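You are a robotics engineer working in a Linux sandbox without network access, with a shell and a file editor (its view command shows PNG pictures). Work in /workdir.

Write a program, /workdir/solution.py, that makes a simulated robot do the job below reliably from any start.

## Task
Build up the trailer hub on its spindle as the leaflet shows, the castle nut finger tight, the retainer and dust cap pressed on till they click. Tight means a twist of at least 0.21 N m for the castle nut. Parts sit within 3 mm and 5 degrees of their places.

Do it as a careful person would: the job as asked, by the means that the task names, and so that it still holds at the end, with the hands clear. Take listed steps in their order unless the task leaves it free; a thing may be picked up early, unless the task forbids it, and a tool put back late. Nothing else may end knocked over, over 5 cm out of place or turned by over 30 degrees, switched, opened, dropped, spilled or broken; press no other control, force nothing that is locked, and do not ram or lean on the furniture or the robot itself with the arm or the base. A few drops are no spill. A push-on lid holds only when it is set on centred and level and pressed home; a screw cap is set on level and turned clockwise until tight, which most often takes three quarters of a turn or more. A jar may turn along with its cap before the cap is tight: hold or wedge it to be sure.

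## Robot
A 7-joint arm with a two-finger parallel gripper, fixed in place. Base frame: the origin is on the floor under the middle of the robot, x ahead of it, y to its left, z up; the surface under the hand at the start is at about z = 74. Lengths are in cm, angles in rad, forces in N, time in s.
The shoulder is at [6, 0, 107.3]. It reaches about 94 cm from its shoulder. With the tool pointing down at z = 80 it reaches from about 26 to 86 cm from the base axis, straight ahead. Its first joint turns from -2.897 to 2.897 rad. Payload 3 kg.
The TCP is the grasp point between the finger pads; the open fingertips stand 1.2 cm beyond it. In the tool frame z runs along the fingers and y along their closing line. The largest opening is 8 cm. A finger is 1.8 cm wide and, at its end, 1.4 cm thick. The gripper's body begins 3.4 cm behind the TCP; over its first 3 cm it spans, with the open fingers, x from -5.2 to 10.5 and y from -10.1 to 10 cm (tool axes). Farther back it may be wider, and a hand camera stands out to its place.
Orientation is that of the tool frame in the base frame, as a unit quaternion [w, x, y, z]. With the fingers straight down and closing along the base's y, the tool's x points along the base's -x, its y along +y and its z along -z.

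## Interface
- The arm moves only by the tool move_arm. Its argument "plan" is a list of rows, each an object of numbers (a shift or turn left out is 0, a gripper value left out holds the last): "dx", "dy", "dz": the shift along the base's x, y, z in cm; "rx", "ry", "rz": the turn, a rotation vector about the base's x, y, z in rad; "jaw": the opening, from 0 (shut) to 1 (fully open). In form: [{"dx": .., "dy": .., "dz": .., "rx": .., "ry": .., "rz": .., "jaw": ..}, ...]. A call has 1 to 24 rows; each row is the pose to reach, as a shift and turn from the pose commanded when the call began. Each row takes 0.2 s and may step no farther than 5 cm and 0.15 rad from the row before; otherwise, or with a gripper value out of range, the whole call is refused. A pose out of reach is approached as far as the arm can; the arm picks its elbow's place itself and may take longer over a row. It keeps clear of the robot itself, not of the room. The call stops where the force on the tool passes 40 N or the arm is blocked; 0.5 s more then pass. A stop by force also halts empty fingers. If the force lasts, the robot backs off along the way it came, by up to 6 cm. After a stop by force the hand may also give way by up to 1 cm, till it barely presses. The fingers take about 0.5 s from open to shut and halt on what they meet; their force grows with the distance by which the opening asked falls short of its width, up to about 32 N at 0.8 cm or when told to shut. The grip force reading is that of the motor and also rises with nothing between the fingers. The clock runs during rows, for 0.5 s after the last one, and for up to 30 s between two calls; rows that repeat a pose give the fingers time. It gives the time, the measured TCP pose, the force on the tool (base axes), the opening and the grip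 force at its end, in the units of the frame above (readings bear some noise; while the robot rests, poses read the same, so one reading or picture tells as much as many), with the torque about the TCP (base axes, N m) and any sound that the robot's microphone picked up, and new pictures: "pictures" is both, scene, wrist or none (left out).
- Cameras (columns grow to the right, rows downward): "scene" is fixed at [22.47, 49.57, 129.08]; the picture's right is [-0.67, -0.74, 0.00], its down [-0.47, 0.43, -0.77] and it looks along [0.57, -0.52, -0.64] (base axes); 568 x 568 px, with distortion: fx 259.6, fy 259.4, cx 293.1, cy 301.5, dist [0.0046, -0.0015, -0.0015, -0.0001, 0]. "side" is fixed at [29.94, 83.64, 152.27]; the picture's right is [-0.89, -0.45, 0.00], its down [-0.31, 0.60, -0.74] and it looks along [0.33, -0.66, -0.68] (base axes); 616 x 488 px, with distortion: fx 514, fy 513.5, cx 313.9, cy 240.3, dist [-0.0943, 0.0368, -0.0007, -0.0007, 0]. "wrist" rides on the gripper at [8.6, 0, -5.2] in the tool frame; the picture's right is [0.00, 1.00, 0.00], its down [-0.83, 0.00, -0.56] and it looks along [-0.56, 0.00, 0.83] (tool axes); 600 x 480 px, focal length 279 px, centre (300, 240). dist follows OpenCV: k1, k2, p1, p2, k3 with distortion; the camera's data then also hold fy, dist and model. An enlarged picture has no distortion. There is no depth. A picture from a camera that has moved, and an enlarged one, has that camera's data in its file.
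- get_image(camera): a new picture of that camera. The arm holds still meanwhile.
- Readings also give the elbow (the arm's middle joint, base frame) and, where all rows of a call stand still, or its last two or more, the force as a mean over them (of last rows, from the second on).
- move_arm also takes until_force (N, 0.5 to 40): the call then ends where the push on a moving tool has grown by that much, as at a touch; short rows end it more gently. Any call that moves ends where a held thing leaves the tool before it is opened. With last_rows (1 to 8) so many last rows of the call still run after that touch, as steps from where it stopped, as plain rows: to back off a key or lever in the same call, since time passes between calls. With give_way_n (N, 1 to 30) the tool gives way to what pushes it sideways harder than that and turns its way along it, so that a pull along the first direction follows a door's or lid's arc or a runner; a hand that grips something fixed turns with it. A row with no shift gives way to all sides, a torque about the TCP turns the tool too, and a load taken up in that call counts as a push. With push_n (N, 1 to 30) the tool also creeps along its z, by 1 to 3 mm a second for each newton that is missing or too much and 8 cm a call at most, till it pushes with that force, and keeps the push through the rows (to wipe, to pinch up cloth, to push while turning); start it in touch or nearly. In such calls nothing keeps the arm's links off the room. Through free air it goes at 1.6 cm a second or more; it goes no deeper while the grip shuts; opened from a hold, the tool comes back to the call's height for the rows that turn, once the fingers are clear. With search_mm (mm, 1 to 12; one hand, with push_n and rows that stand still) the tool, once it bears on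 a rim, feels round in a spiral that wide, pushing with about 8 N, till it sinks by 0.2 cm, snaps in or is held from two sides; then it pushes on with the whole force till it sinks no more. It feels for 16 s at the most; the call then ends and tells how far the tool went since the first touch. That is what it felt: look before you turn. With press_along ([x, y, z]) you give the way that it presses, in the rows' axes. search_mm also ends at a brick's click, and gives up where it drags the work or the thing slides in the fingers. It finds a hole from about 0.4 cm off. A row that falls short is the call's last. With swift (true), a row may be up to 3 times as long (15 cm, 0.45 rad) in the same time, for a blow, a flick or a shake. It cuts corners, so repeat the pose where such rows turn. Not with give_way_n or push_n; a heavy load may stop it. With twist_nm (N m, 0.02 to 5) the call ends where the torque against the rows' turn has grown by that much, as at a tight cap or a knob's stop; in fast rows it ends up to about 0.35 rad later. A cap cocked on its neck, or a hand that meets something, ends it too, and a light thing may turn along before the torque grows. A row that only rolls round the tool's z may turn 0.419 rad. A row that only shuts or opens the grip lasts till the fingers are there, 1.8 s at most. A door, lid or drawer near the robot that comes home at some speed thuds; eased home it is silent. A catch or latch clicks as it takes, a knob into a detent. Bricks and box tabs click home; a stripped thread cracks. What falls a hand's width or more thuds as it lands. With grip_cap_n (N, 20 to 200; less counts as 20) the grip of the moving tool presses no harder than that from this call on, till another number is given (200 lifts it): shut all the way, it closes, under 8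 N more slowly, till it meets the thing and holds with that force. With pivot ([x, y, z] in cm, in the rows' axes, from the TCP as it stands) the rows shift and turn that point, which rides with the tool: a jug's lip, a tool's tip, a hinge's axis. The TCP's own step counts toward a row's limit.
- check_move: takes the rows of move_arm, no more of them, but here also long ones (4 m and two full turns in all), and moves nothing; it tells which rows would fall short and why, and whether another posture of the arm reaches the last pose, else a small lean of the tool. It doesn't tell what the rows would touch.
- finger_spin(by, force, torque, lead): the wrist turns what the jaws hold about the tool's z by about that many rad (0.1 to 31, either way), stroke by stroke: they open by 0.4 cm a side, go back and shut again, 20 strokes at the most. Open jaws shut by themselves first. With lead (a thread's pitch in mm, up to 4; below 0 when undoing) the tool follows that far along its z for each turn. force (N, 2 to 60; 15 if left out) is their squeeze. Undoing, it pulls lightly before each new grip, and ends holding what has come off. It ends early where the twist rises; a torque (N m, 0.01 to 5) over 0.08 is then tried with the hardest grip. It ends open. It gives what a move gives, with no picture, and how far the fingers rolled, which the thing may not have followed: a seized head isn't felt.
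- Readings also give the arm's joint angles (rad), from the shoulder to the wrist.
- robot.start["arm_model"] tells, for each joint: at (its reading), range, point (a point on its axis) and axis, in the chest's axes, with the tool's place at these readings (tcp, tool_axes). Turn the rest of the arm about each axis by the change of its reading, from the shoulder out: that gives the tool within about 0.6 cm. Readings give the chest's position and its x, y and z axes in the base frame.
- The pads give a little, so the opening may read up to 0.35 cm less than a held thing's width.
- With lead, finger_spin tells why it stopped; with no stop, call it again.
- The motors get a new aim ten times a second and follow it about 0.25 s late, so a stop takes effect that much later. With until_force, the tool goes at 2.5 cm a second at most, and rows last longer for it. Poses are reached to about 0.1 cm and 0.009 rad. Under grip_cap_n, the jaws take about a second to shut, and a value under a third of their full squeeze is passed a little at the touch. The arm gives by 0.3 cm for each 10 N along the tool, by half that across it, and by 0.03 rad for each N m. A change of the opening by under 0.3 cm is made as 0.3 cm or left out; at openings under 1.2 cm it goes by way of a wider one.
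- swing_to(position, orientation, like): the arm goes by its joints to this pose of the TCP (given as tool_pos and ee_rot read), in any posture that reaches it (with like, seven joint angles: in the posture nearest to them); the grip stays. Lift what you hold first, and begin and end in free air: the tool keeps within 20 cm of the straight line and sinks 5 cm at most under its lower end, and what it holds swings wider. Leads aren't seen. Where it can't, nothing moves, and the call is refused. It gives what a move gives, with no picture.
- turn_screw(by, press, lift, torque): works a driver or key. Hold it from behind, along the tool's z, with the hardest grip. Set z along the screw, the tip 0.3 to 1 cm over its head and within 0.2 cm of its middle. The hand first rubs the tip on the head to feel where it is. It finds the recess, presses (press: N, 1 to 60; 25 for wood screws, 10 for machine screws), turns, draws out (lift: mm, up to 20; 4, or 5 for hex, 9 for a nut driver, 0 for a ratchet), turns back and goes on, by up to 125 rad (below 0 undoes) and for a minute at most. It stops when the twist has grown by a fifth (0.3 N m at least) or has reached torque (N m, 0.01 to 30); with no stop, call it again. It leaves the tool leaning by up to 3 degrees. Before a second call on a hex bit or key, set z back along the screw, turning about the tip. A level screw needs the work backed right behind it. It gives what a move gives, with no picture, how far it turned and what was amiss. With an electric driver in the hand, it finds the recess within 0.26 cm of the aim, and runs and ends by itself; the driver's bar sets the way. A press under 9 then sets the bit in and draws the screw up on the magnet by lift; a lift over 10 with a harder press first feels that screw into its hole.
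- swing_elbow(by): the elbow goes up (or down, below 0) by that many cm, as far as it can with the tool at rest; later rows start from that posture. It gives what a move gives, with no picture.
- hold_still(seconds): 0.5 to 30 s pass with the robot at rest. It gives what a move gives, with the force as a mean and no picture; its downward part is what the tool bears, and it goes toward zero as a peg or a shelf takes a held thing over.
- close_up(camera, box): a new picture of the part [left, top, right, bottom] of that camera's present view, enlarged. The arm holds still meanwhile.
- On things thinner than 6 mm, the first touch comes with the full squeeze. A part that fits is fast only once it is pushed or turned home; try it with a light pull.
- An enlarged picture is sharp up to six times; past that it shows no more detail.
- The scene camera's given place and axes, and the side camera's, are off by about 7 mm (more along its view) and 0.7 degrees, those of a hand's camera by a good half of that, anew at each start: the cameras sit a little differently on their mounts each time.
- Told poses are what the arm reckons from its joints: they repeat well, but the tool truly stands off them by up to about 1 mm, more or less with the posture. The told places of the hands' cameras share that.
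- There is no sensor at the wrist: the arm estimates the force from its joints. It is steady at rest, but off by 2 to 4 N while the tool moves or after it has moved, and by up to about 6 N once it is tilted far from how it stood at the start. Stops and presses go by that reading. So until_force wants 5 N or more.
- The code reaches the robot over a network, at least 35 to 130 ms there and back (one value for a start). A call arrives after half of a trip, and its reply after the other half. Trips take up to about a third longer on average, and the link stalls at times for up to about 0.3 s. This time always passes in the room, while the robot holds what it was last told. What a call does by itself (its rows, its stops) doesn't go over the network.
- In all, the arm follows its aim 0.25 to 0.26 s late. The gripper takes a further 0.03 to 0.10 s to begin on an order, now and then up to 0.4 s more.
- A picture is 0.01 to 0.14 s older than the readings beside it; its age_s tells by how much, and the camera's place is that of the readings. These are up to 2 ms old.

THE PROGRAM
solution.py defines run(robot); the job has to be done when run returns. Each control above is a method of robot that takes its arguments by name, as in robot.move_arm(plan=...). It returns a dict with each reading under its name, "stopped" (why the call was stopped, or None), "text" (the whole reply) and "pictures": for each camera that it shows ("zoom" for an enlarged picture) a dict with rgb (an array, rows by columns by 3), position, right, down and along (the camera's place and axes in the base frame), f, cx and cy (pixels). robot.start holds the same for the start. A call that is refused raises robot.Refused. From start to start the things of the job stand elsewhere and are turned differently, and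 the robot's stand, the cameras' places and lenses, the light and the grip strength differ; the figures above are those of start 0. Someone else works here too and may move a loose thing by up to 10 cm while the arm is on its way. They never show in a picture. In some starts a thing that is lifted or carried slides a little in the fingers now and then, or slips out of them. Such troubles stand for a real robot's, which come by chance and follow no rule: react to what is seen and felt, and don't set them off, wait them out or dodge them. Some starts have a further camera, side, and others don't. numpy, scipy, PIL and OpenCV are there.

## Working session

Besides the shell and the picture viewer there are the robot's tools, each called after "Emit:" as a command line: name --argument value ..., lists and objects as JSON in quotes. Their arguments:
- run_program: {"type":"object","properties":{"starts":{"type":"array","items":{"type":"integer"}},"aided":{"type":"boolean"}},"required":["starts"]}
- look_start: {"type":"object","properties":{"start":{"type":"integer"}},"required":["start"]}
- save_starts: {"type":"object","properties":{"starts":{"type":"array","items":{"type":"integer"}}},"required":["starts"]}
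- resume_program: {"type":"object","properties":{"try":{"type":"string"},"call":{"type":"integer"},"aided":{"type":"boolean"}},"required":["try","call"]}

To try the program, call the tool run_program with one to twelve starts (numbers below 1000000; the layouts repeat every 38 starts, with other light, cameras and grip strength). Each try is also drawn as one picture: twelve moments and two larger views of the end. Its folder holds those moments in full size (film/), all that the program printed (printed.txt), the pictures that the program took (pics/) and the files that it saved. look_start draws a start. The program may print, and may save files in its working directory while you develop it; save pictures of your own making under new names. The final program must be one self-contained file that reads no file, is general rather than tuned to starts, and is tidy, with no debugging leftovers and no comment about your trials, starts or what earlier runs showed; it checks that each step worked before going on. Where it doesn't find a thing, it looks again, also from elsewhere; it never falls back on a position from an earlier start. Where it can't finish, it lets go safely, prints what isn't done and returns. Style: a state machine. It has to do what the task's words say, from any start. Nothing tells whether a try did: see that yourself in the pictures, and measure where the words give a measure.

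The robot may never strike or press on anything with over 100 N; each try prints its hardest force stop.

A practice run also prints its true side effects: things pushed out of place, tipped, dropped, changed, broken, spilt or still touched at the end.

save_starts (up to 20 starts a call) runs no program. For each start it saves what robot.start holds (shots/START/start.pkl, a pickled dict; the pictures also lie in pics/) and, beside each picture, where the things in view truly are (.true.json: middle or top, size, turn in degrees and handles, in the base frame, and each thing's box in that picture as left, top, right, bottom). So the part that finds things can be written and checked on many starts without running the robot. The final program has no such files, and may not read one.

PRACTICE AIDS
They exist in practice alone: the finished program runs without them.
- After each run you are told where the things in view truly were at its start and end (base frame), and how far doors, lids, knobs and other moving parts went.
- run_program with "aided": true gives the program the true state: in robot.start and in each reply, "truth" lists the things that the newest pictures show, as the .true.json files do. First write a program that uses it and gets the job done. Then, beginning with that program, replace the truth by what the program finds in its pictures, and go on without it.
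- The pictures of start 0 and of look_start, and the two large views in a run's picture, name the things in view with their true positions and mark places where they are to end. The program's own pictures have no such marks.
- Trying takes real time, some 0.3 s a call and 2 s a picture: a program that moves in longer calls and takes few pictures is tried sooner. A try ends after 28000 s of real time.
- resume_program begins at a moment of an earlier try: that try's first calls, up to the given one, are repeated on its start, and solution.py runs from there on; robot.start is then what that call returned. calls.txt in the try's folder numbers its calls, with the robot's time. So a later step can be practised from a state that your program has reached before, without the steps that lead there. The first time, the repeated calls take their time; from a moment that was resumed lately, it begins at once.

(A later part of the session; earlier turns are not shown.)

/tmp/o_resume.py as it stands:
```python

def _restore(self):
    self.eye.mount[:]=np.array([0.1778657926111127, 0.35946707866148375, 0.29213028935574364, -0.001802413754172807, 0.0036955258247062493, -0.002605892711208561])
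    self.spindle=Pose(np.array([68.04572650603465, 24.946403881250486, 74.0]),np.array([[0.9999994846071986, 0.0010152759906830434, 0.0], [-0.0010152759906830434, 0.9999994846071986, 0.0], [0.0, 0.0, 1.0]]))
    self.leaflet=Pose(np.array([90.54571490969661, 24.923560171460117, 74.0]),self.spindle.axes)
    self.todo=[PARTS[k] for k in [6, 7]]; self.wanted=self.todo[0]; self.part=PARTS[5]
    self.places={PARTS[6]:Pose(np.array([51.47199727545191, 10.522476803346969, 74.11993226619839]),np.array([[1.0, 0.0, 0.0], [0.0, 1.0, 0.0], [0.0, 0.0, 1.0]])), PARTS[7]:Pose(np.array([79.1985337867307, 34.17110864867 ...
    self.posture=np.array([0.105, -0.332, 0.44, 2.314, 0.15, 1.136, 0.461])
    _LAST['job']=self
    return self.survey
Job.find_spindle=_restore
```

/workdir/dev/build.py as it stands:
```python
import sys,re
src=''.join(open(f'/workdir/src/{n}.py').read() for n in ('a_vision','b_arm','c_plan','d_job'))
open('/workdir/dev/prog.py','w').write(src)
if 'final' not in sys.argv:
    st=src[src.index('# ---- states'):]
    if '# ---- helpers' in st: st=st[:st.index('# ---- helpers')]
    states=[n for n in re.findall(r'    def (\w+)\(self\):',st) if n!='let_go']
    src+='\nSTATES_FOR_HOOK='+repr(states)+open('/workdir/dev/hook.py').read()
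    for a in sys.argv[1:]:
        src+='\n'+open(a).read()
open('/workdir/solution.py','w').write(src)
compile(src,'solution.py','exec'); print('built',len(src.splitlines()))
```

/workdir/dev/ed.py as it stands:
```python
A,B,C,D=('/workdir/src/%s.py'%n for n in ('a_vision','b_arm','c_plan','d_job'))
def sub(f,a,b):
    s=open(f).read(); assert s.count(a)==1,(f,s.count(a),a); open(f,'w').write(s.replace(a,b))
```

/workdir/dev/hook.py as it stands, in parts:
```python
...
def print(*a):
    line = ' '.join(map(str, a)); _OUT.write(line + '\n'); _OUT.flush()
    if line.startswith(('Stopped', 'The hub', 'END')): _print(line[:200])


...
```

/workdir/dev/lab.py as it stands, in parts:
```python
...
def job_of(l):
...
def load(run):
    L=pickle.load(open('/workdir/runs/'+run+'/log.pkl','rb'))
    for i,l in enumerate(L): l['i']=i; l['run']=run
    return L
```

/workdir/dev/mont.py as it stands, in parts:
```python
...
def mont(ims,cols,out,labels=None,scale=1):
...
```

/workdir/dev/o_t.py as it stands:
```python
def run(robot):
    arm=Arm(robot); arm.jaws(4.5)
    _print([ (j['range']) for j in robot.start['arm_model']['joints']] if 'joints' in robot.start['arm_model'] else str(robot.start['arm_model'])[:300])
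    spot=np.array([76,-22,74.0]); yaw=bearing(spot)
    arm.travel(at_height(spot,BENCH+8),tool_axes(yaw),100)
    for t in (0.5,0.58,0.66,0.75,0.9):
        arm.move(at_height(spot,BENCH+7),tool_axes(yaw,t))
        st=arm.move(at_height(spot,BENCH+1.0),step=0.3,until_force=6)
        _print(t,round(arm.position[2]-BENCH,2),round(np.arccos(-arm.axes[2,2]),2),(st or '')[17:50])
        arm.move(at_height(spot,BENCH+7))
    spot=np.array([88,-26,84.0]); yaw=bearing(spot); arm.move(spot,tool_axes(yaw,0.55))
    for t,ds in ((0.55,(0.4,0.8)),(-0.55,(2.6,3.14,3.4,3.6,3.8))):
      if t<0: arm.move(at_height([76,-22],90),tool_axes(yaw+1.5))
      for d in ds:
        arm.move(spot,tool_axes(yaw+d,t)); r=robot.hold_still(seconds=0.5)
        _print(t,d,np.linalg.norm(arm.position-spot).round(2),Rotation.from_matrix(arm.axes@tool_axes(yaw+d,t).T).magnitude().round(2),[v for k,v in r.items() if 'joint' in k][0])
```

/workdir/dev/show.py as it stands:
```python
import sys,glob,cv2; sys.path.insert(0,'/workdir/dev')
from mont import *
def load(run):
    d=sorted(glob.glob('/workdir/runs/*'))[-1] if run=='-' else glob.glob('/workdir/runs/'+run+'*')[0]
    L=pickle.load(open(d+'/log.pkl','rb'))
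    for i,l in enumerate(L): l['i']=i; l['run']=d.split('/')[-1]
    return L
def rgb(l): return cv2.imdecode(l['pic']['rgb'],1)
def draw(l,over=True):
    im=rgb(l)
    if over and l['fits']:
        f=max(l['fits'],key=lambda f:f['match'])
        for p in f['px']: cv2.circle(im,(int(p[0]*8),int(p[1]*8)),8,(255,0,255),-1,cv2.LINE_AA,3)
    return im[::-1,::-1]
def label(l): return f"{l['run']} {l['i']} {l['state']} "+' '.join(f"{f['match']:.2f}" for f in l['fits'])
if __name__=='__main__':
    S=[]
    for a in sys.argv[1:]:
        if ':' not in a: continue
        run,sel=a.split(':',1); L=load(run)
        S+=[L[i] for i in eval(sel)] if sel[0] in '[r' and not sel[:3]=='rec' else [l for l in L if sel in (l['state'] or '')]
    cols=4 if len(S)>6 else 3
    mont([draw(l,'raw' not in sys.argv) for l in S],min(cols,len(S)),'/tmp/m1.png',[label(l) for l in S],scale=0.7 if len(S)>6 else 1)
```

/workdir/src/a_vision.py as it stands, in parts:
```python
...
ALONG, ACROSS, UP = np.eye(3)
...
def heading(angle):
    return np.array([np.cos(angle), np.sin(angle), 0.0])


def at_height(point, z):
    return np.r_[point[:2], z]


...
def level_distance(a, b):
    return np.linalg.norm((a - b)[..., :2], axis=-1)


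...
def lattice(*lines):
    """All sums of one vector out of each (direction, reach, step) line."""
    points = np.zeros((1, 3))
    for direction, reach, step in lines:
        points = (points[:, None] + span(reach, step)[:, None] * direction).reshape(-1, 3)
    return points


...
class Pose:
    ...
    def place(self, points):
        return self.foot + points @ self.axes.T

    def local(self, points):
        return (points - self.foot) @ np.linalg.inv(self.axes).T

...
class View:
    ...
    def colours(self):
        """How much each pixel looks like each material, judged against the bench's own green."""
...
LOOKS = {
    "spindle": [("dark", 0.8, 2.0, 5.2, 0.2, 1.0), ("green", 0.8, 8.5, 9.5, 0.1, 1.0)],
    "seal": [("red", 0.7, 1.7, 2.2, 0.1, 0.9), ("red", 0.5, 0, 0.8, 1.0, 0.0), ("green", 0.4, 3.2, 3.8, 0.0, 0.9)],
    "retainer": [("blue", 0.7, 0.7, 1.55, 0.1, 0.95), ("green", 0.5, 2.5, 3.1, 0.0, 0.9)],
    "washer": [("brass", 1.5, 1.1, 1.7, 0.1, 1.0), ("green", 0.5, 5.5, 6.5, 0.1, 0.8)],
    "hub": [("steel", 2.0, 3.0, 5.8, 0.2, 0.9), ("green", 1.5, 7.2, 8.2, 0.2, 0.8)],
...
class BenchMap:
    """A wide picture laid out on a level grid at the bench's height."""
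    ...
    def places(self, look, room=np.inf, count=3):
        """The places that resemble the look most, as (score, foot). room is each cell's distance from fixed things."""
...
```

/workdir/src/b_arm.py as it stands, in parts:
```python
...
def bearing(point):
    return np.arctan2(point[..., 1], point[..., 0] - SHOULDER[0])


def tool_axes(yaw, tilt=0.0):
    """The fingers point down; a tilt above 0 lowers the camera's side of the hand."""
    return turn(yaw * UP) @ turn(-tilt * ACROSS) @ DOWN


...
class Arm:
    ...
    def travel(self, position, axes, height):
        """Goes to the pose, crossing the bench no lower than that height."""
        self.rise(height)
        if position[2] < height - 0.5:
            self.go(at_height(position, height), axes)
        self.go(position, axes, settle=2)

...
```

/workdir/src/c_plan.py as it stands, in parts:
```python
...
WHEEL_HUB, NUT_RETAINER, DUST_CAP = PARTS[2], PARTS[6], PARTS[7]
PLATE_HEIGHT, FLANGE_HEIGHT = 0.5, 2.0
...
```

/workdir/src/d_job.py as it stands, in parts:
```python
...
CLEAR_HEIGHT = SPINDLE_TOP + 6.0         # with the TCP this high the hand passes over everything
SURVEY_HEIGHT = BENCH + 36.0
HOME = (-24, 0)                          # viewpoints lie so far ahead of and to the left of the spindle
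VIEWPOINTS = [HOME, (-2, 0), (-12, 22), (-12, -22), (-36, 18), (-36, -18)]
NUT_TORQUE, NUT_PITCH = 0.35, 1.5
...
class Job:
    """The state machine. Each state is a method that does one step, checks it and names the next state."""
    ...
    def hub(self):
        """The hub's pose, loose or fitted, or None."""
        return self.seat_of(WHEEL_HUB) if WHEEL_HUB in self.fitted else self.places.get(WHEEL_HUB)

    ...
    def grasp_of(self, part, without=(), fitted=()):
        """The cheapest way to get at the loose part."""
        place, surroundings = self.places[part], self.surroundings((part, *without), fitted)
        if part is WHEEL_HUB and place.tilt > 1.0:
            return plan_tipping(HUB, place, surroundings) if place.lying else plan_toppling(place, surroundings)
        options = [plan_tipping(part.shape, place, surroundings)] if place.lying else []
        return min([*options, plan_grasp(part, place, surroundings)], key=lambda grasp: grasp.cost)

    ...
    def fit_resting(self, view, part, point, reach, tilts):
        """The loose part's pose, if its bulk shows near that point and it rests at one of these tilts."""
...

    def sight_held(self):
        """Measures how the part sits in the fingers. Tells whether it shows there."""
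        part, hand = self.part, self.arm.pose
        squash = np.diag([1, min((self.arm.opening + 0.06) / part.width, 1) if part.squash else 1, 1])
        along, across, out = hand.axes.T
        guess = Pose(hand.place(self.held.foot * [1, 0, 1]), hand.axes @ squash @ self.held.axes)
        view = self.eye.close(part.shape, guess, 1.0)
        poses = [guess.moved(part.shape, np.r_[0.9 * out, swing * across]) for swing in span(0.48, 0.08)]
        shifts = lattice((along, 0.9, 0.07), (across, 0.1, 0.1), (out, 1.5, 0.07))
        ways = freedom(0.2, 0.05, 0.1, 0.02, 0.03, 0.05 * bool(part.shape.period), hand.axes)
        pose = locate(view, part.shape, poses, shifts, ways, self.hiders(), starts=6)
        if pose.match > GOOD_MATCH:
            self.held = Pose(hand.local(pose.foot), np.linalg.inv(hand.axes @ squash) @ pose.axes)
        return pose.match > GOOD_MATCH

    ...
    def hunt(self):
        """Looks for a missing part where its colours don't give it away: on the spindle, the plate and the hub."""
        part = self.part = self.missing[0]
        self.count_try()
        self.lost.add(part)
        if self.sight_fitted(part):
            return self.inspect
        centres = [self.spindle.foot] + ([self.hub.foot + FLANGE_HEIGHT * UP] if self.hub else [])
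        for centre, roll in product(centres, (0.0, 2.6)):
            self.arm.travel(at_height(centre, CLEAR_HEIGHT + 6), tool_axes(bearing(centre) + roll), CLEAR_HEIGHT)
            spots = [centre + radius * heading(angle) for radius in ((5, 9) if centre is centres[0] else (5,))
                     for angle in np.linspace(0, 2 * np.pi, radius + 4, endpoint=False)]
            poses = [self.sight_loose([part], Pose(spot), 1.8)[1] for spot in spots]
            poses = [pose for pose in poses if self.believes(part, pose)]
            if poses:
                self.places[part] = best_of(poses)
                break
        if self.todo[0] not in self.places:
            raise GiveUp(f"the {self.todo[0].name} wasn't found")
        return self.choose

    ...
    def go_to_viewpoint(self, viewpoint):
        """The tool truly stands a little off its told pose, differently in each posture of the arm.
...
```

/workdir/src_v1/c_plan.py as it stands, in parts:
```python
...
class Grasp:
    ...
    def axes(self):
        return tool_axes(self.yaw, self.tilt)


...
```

View /tmp/m1.png

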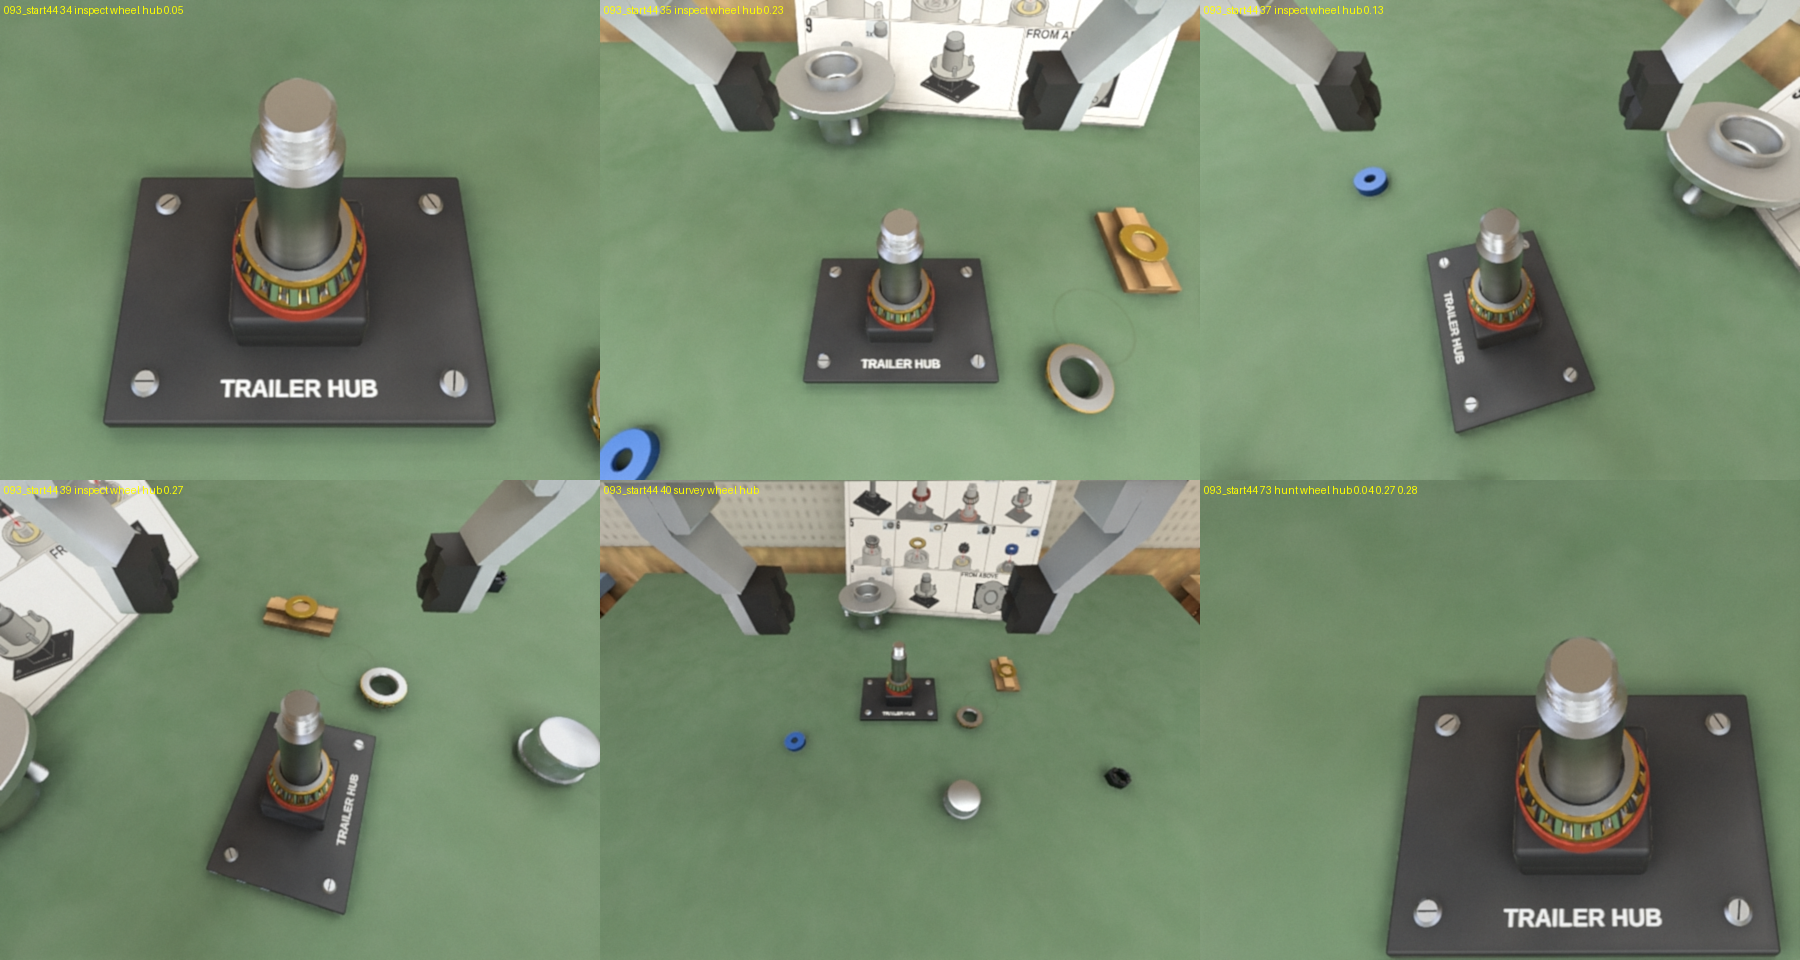

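```bash
cd /workdir && python dev/build.py && cat > dev/t.py <<'E'
import sys; sys.path.insert(0,'/workdir/dev')
from lab import *
L=load('093_start44')
ims=[];labs=[]
for l in L[40:66]:
    if l['fits'] or l['pic']['f']>300: continue
    j,v=job_of(l); chart=BenchMap(v)
    ahead, aside, _ = np.moveaxis(j.leaflet.local(chart.grid), -1, 0)
    for z in (2.0,6.5):
        prog.LOOKS['hub']=[("steel", z, 3.0, 5.8, 0.2, 0.9), ("green", z-0.5, 7.2, 8.2, 0.2, 0.8)]
        for m in (0,2.9):
            room = np.minimum(np.maximum(-ahead+m, np.abs(aside) - 28), level_distance(chart.grid, j.spindle.foot) - 2.6)
            print(l['i'],z,m,[(round(float(s),2),f[:2]) for s,f in chart.places('hub',room)])
    ims+= [rgb(l)[::-1,::-1], np.dstack([(chart.colours['steel']*255).astype(np.uint8)[::-1,::-1]]*3)]; labs+=[str(l['i'])]*2
print(j.leaflet.foot)
mont(ims[:8],4,'/tmp/m1.png',labs[:8],scale=0.7)
E
python dev/t.py
```

```text
built 1690
40 2.0 0 []
40 2.0 2.9 [(0.19, array([ 84.21, -15.76])), (0.17, array([84.21,  8.74])), (0.15, array([84.21, -7.51]))]
40 6.5 0 [(0.33, array([81.21,  6.49])), (0.26, array([ 80.71, -13.51])), (0.15, array([81.21, -5.26]))]
40 6.5 2.9 [(0.41, array([83.21,  6.49])), (0.26, array([ 81.21, -13.51])), (0.21, array([83.21, -5.51]))]
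41 2.0 0 [(0.22, array([ 97.17, -33.41])), (0.2, array([ 88.92, -31.66]))]
41 2.0 2.9 [(0.26, array([84.17,  8.59])), (0.22, array([ 97.17, -33.41])), (0.2, array([ 88.92, -31.66]))]
41 6.5 0 [(0.27, array([81.42,  7.84])), (0.24, array([ 81.42, -20.41])), (0.19, array([81.42, -0.41]))]
41 6.5 2.9 [(0.54, array([84.17,  7.34])), (0.36, array([ 83.92, -20.91])), (0.24, array([ 83.67, -12.66]))]
46 2.0 0 [(0.15, array([ 87.53, -33.1 ]))]
46 2.0 2.9 [(0.23, array([ 84.28, -22.35])), (0.23, array([84.28,  7.15])), (0.17, array([ 84.28, -14.1 ]))]
46 6.5 0 [(0.32, array([81.28,  8.9 ])), (0.29, array([ 81.03, -17.1 ])), (0.23, array([81.03, -8.85]))]
46 6.5 2.9 [(0.54, array([84.03,  8.4 ])), (0.4, array([ 84.03, -19.35])), (0.25, array([ 82.78, -11.1 ]))]
49 2.0 0 [(0.18, array([ 96.12, -31.71]))]
49 2.0 2.9 [(0.24, array([ 84.12, -23.96])), (0.2, array([84.37,  9.79])), (0.18, array([ 96.12, -31.71]))]
49 6.5 0 [(0.35, array([ 81.12, -23.21])), (0.27, array([81.12,  6.29])), (0.23, array([ 81.12, -14.96]))]
49 6.5 2.9 [(0.51, array([ 83.87, -23.96])), (0.3, array([84.12,  9.04])), (0.25, array([ 83.12, -15.71]))]
52 2.0 0 [(0.22, array([21.48, 28.03])), (0.22, array([21.48, 36.28])), (0.22, array([21.48, 47.28]))]
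52 2.0 2.9 [(0.22, array([21.48, 28.03])), (0.22, array([21.48, 36.28])), (0.22, array([21.48, 47.28]))]
52 6.5 0 [(0.2, array([21.73, 26.03])), (0.2, array([21.73, 34.28])), (0.2, array([21.73, 42.53]))]
52 6.5 2.9 [(0.2, array([21.73, 26.03])), (0.2, array([21.73, 34.28])), (0.2, array([21.73, 42.53]))]
59 2.0 0 [(0.22, array([ 21.23, -47.42])), (0.22, array([ 21.23, -34.67])), (0.22, array([ 21.23, -26.42]))]
59 2.0 2.9 [(0.22, array([ 21.23, -47.42])), (0.22, array([ 21.23, -34.67])), (0.22, array([ 21.23, -26.42]))]
59 6.5 0 [(0.2, array([ 21.48, -43.42])), (0.2, array([ 21.73, -25.67])), (0.2, array([ 21.73, -33.92]))]
59 6.5 2.9 [(0.2, array([ 21.48, -43.42])), (0.2, array([ 21.73, -25.67])), (0.2, array([ 21.73, -33.92]))]
[84.87 -0.09 74.  ]
```

View /tmp/m1.png

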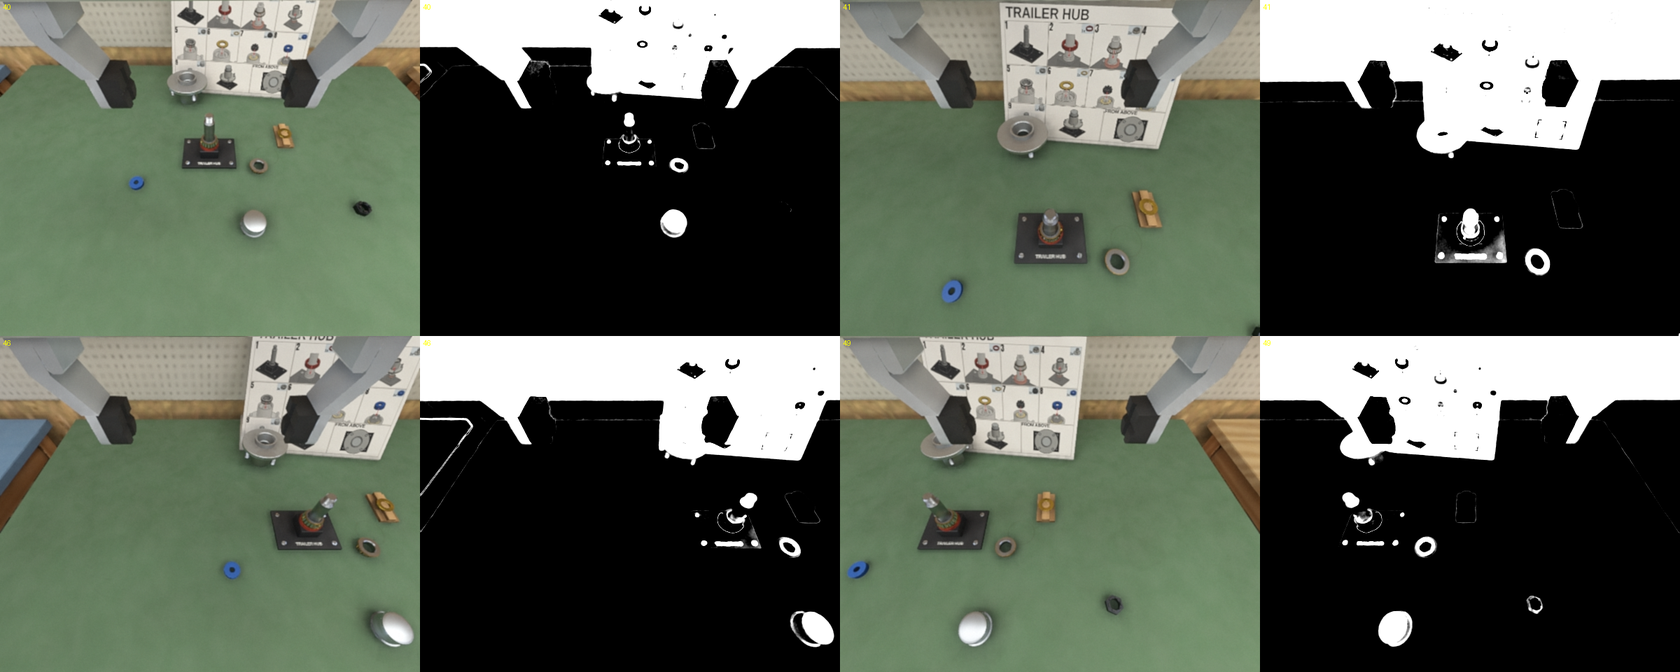

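```bash
cd /workdir && cat > dev/t.py <<'E'
import sys; sys.path.insert(0,'/workdir/dev')
from lab import *
L=load('093_start44')
j,v=job_of(L[35]); j.unconfirmed=[]
p=j.fit_resting(v,WHEEL_HUB,np.array([91,6,76.]),4,[np.pi]); print(p.foot,p.match,p.tilt)
j.places[WHEEL_HUB]=p; g=j.grasp_of(WHEEL_HUB); print(g.cost,g.shift,g.stroke[-1],g.axes[:,2])
E
python dev/t.py
```

```text
[86.28  6.7  82.03] 0.7798678974410638 3.141592653589793
23.920175173488133 [-5.9  0.   5. ] [-10.06   0.    -4.29] [ 0.  0. -1.]
```

```bash
cd /workdir && python - <<'E'
import sys; sys.path.insert(0,'dev')
from ed import *
sub(D,'''        """Looks for a missing part where its colours don't give it away: on the spindle, the plate and the hub."""
''','''        """Looks for a missing part where its colours don't give it away."""
''')
sub(D,'''        centres = [self.spindle.foot] + ([self.hub.foot + FLANGE_HEIGHT * UP] if self.hub else [])
        for centre, roll in product(centres, (0.0, 2.6)):
            self.arm.travel(at_height(centre, CLEAR_HEIGHT + 6), tool_axes(bearing(centre) + roll), CLEAR_HEIGHT)
            spots = [centre + radius * heading(angle) for radius in ((5, 9) if centre is centres[0] else (5,))
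                     for angle in np.linspace(0, 2 * np.pi, radius + 4, endpoint=False)]
            poses = ''','''        for spots in self.visit_hiding_places(part):
            poses = ''')
sub(D,'''    def sight_held(self):''','''    def visit_hiding_places(self, part):
        """Goes to the plate, the hub and the leaflet's foot in turn, and yields the spots to look at there."""
        rings = [(self.spindle.foot, (5, 9))] + ([(self.hub.foot + FLANGE_HEIGHT * UP, (5,))] if self.hub else [])
        for (centre, radii), roll in product(rings, (0.0, 2.6)) if part is not WHEEL_HUB else ():
            self.arm.travel(at_height(centre, CLEAR_HEIGHT + 6), tool_axes(bearing(centre) + roll), CLEAR_HEIGHT)
            yield [centre + radius * heading(angle) for radius in radii
                   for angle in np.linspace(0, 2 * np.pi, radius + 4, endpoint=False)]
        self.go_to_viewpoint(OVERHEAD)
        yield self.leaflet.place(lattice((ACROSS, 24, max(part.shape.radius, 3))) + 0.6 * part.shape.radius * ALONG)

    def sight_held(self):''')
sub(D,'''HOME = (-24, 0)                          # viewpoints lie so far ahead of and to the left of the spindle
VIEWPOINTS = [HOME, (-2, 0), ''','''HOME, OVERHEAD = (-24, 0), (-2, 0)       # viewpoints lie so far ahead of and to the left of the spindle
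VIEWPOINTS = [HOME, OVERHEAD, ''')
E
awk 'length>120' src/*.py; echo "CPU_GUARD=4000" > dev/o_t.py; cat >> dev/o_t.py <<'E'
_choose=Job.choose
def _stop_after(self):
    return self.finish if WHEEL_HUB in self.fitted else _choose(self)
Job.choose=_stop_after
E
python dev/resume.py 093_start44 118 hunt dev/o_t.py
```

```text
built 1714
```

Emit:
resume_program --try "093_start44" --call 118 --aided true

```text
start 44: the program ran to its end; ended at 670 s after 70 calls; force stops 1, the hardest at 40 N; side effects: none; picture: runs/094_start44/film.png
truly, at the start (base frame, cm): grease seal middle [51.2, 0.3, 74.4], turned -120.0 degrees; taper bearing middle [47.9, 11.6, 74.7], turned 131.0 degrees; wheel hub middle [72.1, 15.4, 78.0], turned -30.0 degrees; taper bearing middle [58.3, -12.4, 74.8], turned 113.0 degrees; spindle washer middle [69.0, -21.1, 75.7], turned 89.0 degrees; castle nut middle [47.1, -34.0, 74.9], turned 157.0 degrees; nut retainer middle [76.3, -3.0, 74.5], turned 161.0 degrees; dust cap middle [43.5, -9.2, 75.6], turned 177.0 degrees; washer rest middle [69.0, -21.1, 74.8], turned -1.0 degrees
truly, at the end (base frame, cm): grease seal middle [63.0, 0.0, 78.2], turned -126.0 degrees; taper bearing middle [63.0, 0.0, 79.5], turned 113.0 degrees; wheel hub middle [63.1, 0.0, 82.4], turned 0.0 degrees; taper bearing middle [58.3, -12.4, 74.8], turned 113.0 degrees; spindle washer middle [69.0, -21.1, 75.7], turned 89.0 degrees; castle nut middle [47.1, -34.0, 74.9], turned 157.0 degrees; nut retainer middle [53.5, 17.4, 74.5], turned 154.0 degrees; dust cap middle [43.5, -9.2, 75.6], turned 177.0 degrees
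The hub is built up.
END t 669.5 calls 70 pictures 29 cpu 817
```

```bash
cd /workdir && cut -c1-190 runs/094_start44/dev.txt | grep -v 'm 0\.[01]' | head -60
```

```text
[1] t=None hunt wheel hub p [63.13  0.   94.14] op 7.97
    fit[2] HUB [60.75 -0.55 84.96] tilt 35.6 m 0.20 
    fit[6] HUB [64.6   2.24 83.61] tilt 34.5 m 0.21 
    fallen[7] HUB [ 87.97 -23.05  75.  ] tilt 19.0 m 0.25 
    fallen[7] HUB [ 83.82 -18.62  81.56] tilt 132.3 m 0.35 
    fallen[9] HUB [ 88.91 -14.76  74.88] tilt 20.3 m 0.20 
    fallen[10] HUB [86.85 -5.61 74.3 ] tilt 10.1 m 0.23 
    fallen[11] HUB [90.21 -2.81 75.03] tilt 20.1 m 0.20 
    fallen[12] HUB [86.4   6.7  81.98] tilt 180.0 m 0.85 
[20] t=351.9 choose wheel hub p [ 61.12   0.02 109.96] op 7.97
[20] t=351.9 approach wheel hub p [ 61.12   0.02 109.96] op 7.97
    fallen[16] HUB [86.35  6.75 82.  ] tilt 180.0 m 0.83 
    grasp roll -0.09 tilt -0.00 shift [-5.9  0.   5. ] cost 24.1 direct False
[24] t=531.2 tip_up wheel hub p [80.51  6.65 89.93] op 7.68
[29] t=558.5 survey wheel hub p [70.36  6.7  93.14] op 8.01
    fallen[20] HUB [78.23  9.92 80.38] tilt 119.4 m 0.88 err [ 0.09 -0.11  0.01] true tilt 120
    leaflet [21.75  0.    0.  ]
[34] t=561.3 choose wheel hub p [ 39.18  -0.02 110.01] op 8.01
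[34] t=561.3 approach wheel hub p [ 39.18  -0.02 110.01] op 8.01
    fallen[21] HUB [78.26  9.99 80.34] tilt 119.4 m 0.85 err [ 0.12 -0.05 -0.03] true tilt 120
    grasp roll -0.37 tilt 0.28 shift [ 4.05 -1.12  6.58] cost 13.8 direct False
[38] t=591.8 tip_up wheel hub p [85.62  7.84 91.99] op 7.7
      41 move_arm {'until_force': 25} p [72.36, 11.7, 85.86] F [0.5, 1.6, -0.2] op 0.0 {'row 14: the force on the tool passed its limit at 40 N (the readings
[43] t=619.7 survey wheel hub p [72.32 11.62 93.13] op 8.01
    fit[23] HUB [71.68 12.49 74.04] tilt 0.0 m 0.93 err [ 0.08 -0.11  0.04] true tilt 0
[46] t=622.5 choose wheel hub p [ 39.16  -0.01 109.95] op 8.01
[46] t=622.5 approach wheel hub p [ 39.16  -0.01 109.95] op 8.01
    fit[24] HUB [71.72 12.55 73.97] tilt 0.0 m 0.87 err [ 0.12 -0.05 -0.03] true tilt 0
    grasp roll -0.64 tilt -0.00 shift [0.  0.  2.3] cost 0.2 direct True
[50] t=633.3 grip wheel hub p [71.69 12.47 87.33] op 7.7
    fit[25] HUB [71.72 12.55 73.96] tilt 0.0 m 0.96 err [ 0.12 -0.05 -0.04] true tilt 0
[56] t=644.4 carry wheel hub p [71.69 12.5  82.21] op 5.7 held [0.04 0.02 6.31] [-0.   -0.01 -1.  ]
    fit[26] HUB [63.06  0.05 90.08] tilt 0.5 m 0.91 err [ 0.17 -0.08 -0.12] true tilt 1
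[59] t=647.8 put_on wheel hub p [63.1  -0.05 96.46] op 5.7 held [0.05 0.07 6.38] [-0. -0. -1.]
      62 move_arm {'until_force': 6} p [63.23, -0.1, 84.63] F [0.3, 0.7, -5.5] op 5.7 {"row 20: touch; the commanded pose now lies on the row's line, as far
[62] t=659.7 release wheel hub p [63.23 -0.1  84.63] op 5.7 held [0.05 0.07 6.38] [-0. -0. -1.]
[64] t=661.8 inspect wheel hub p [63.11 -0.15 84.63] op 8.01
    fit[27] HUB [63.21 -0.1  78.28] tilt 0.1 m 0.87 err [ 0.11 -0.09 -0.12] true tilt 0
[67] t=664.2 survey wheel hub p [63.07 -0.01 94.15] op 8.01
[69] t=668.1 finish wheel hub p [ 39.1    0.03 110.01] op 8.01
The hub is built up.
END t 669.5 calls 70 pictures 29 cpu 817
```

View /workdir/runs/094_start44/film.png

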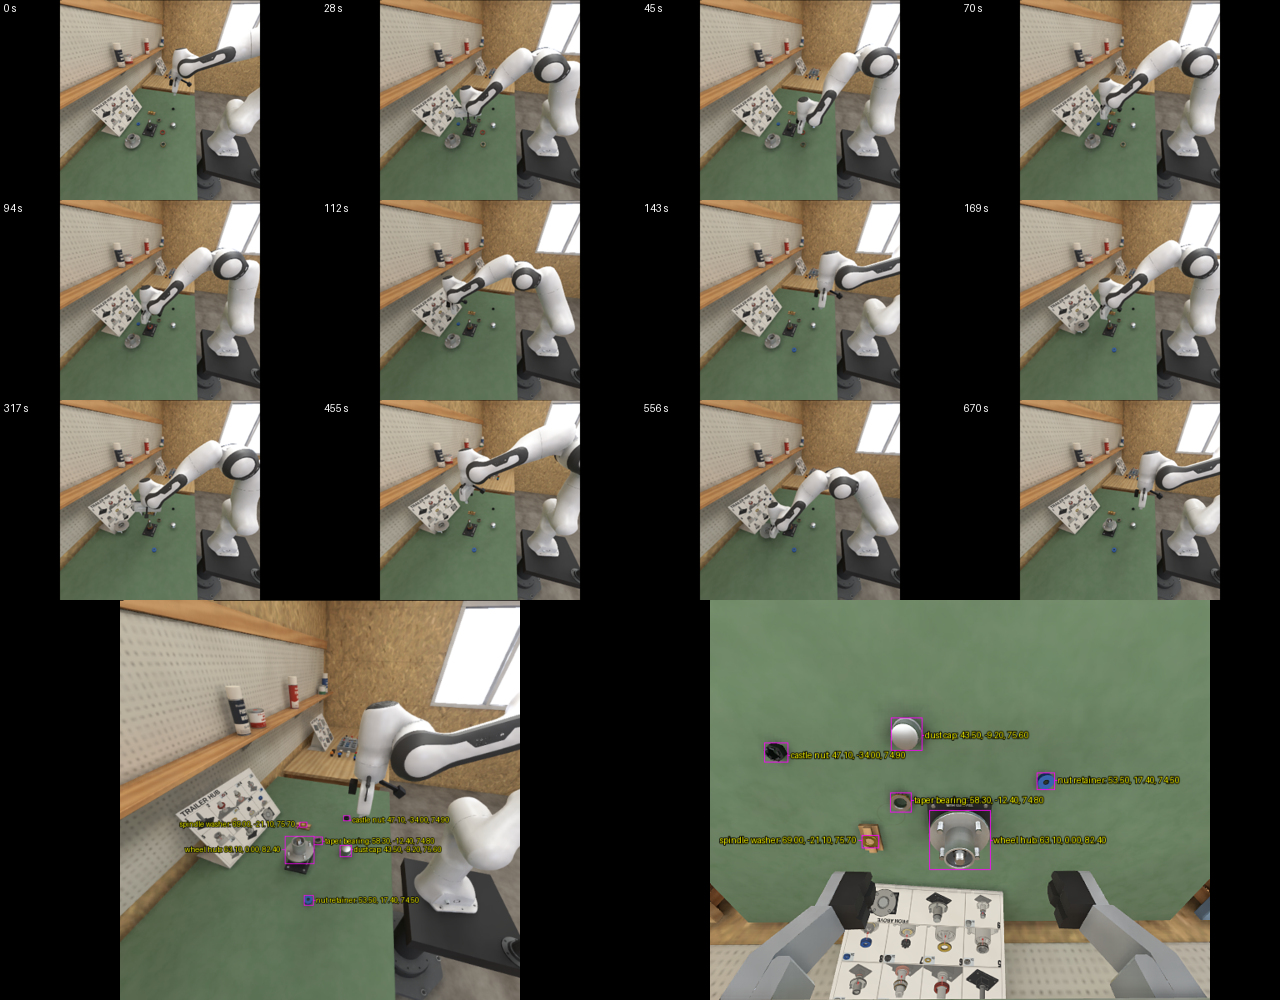

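```bash
cd /workdir && rm -rf src_v5 && cp -r src src_v5 && echo "CPU_GUARD=5000" > dev/o_t.py && python dev/build.py dev/o_t.py
```

```text
built 1698
```

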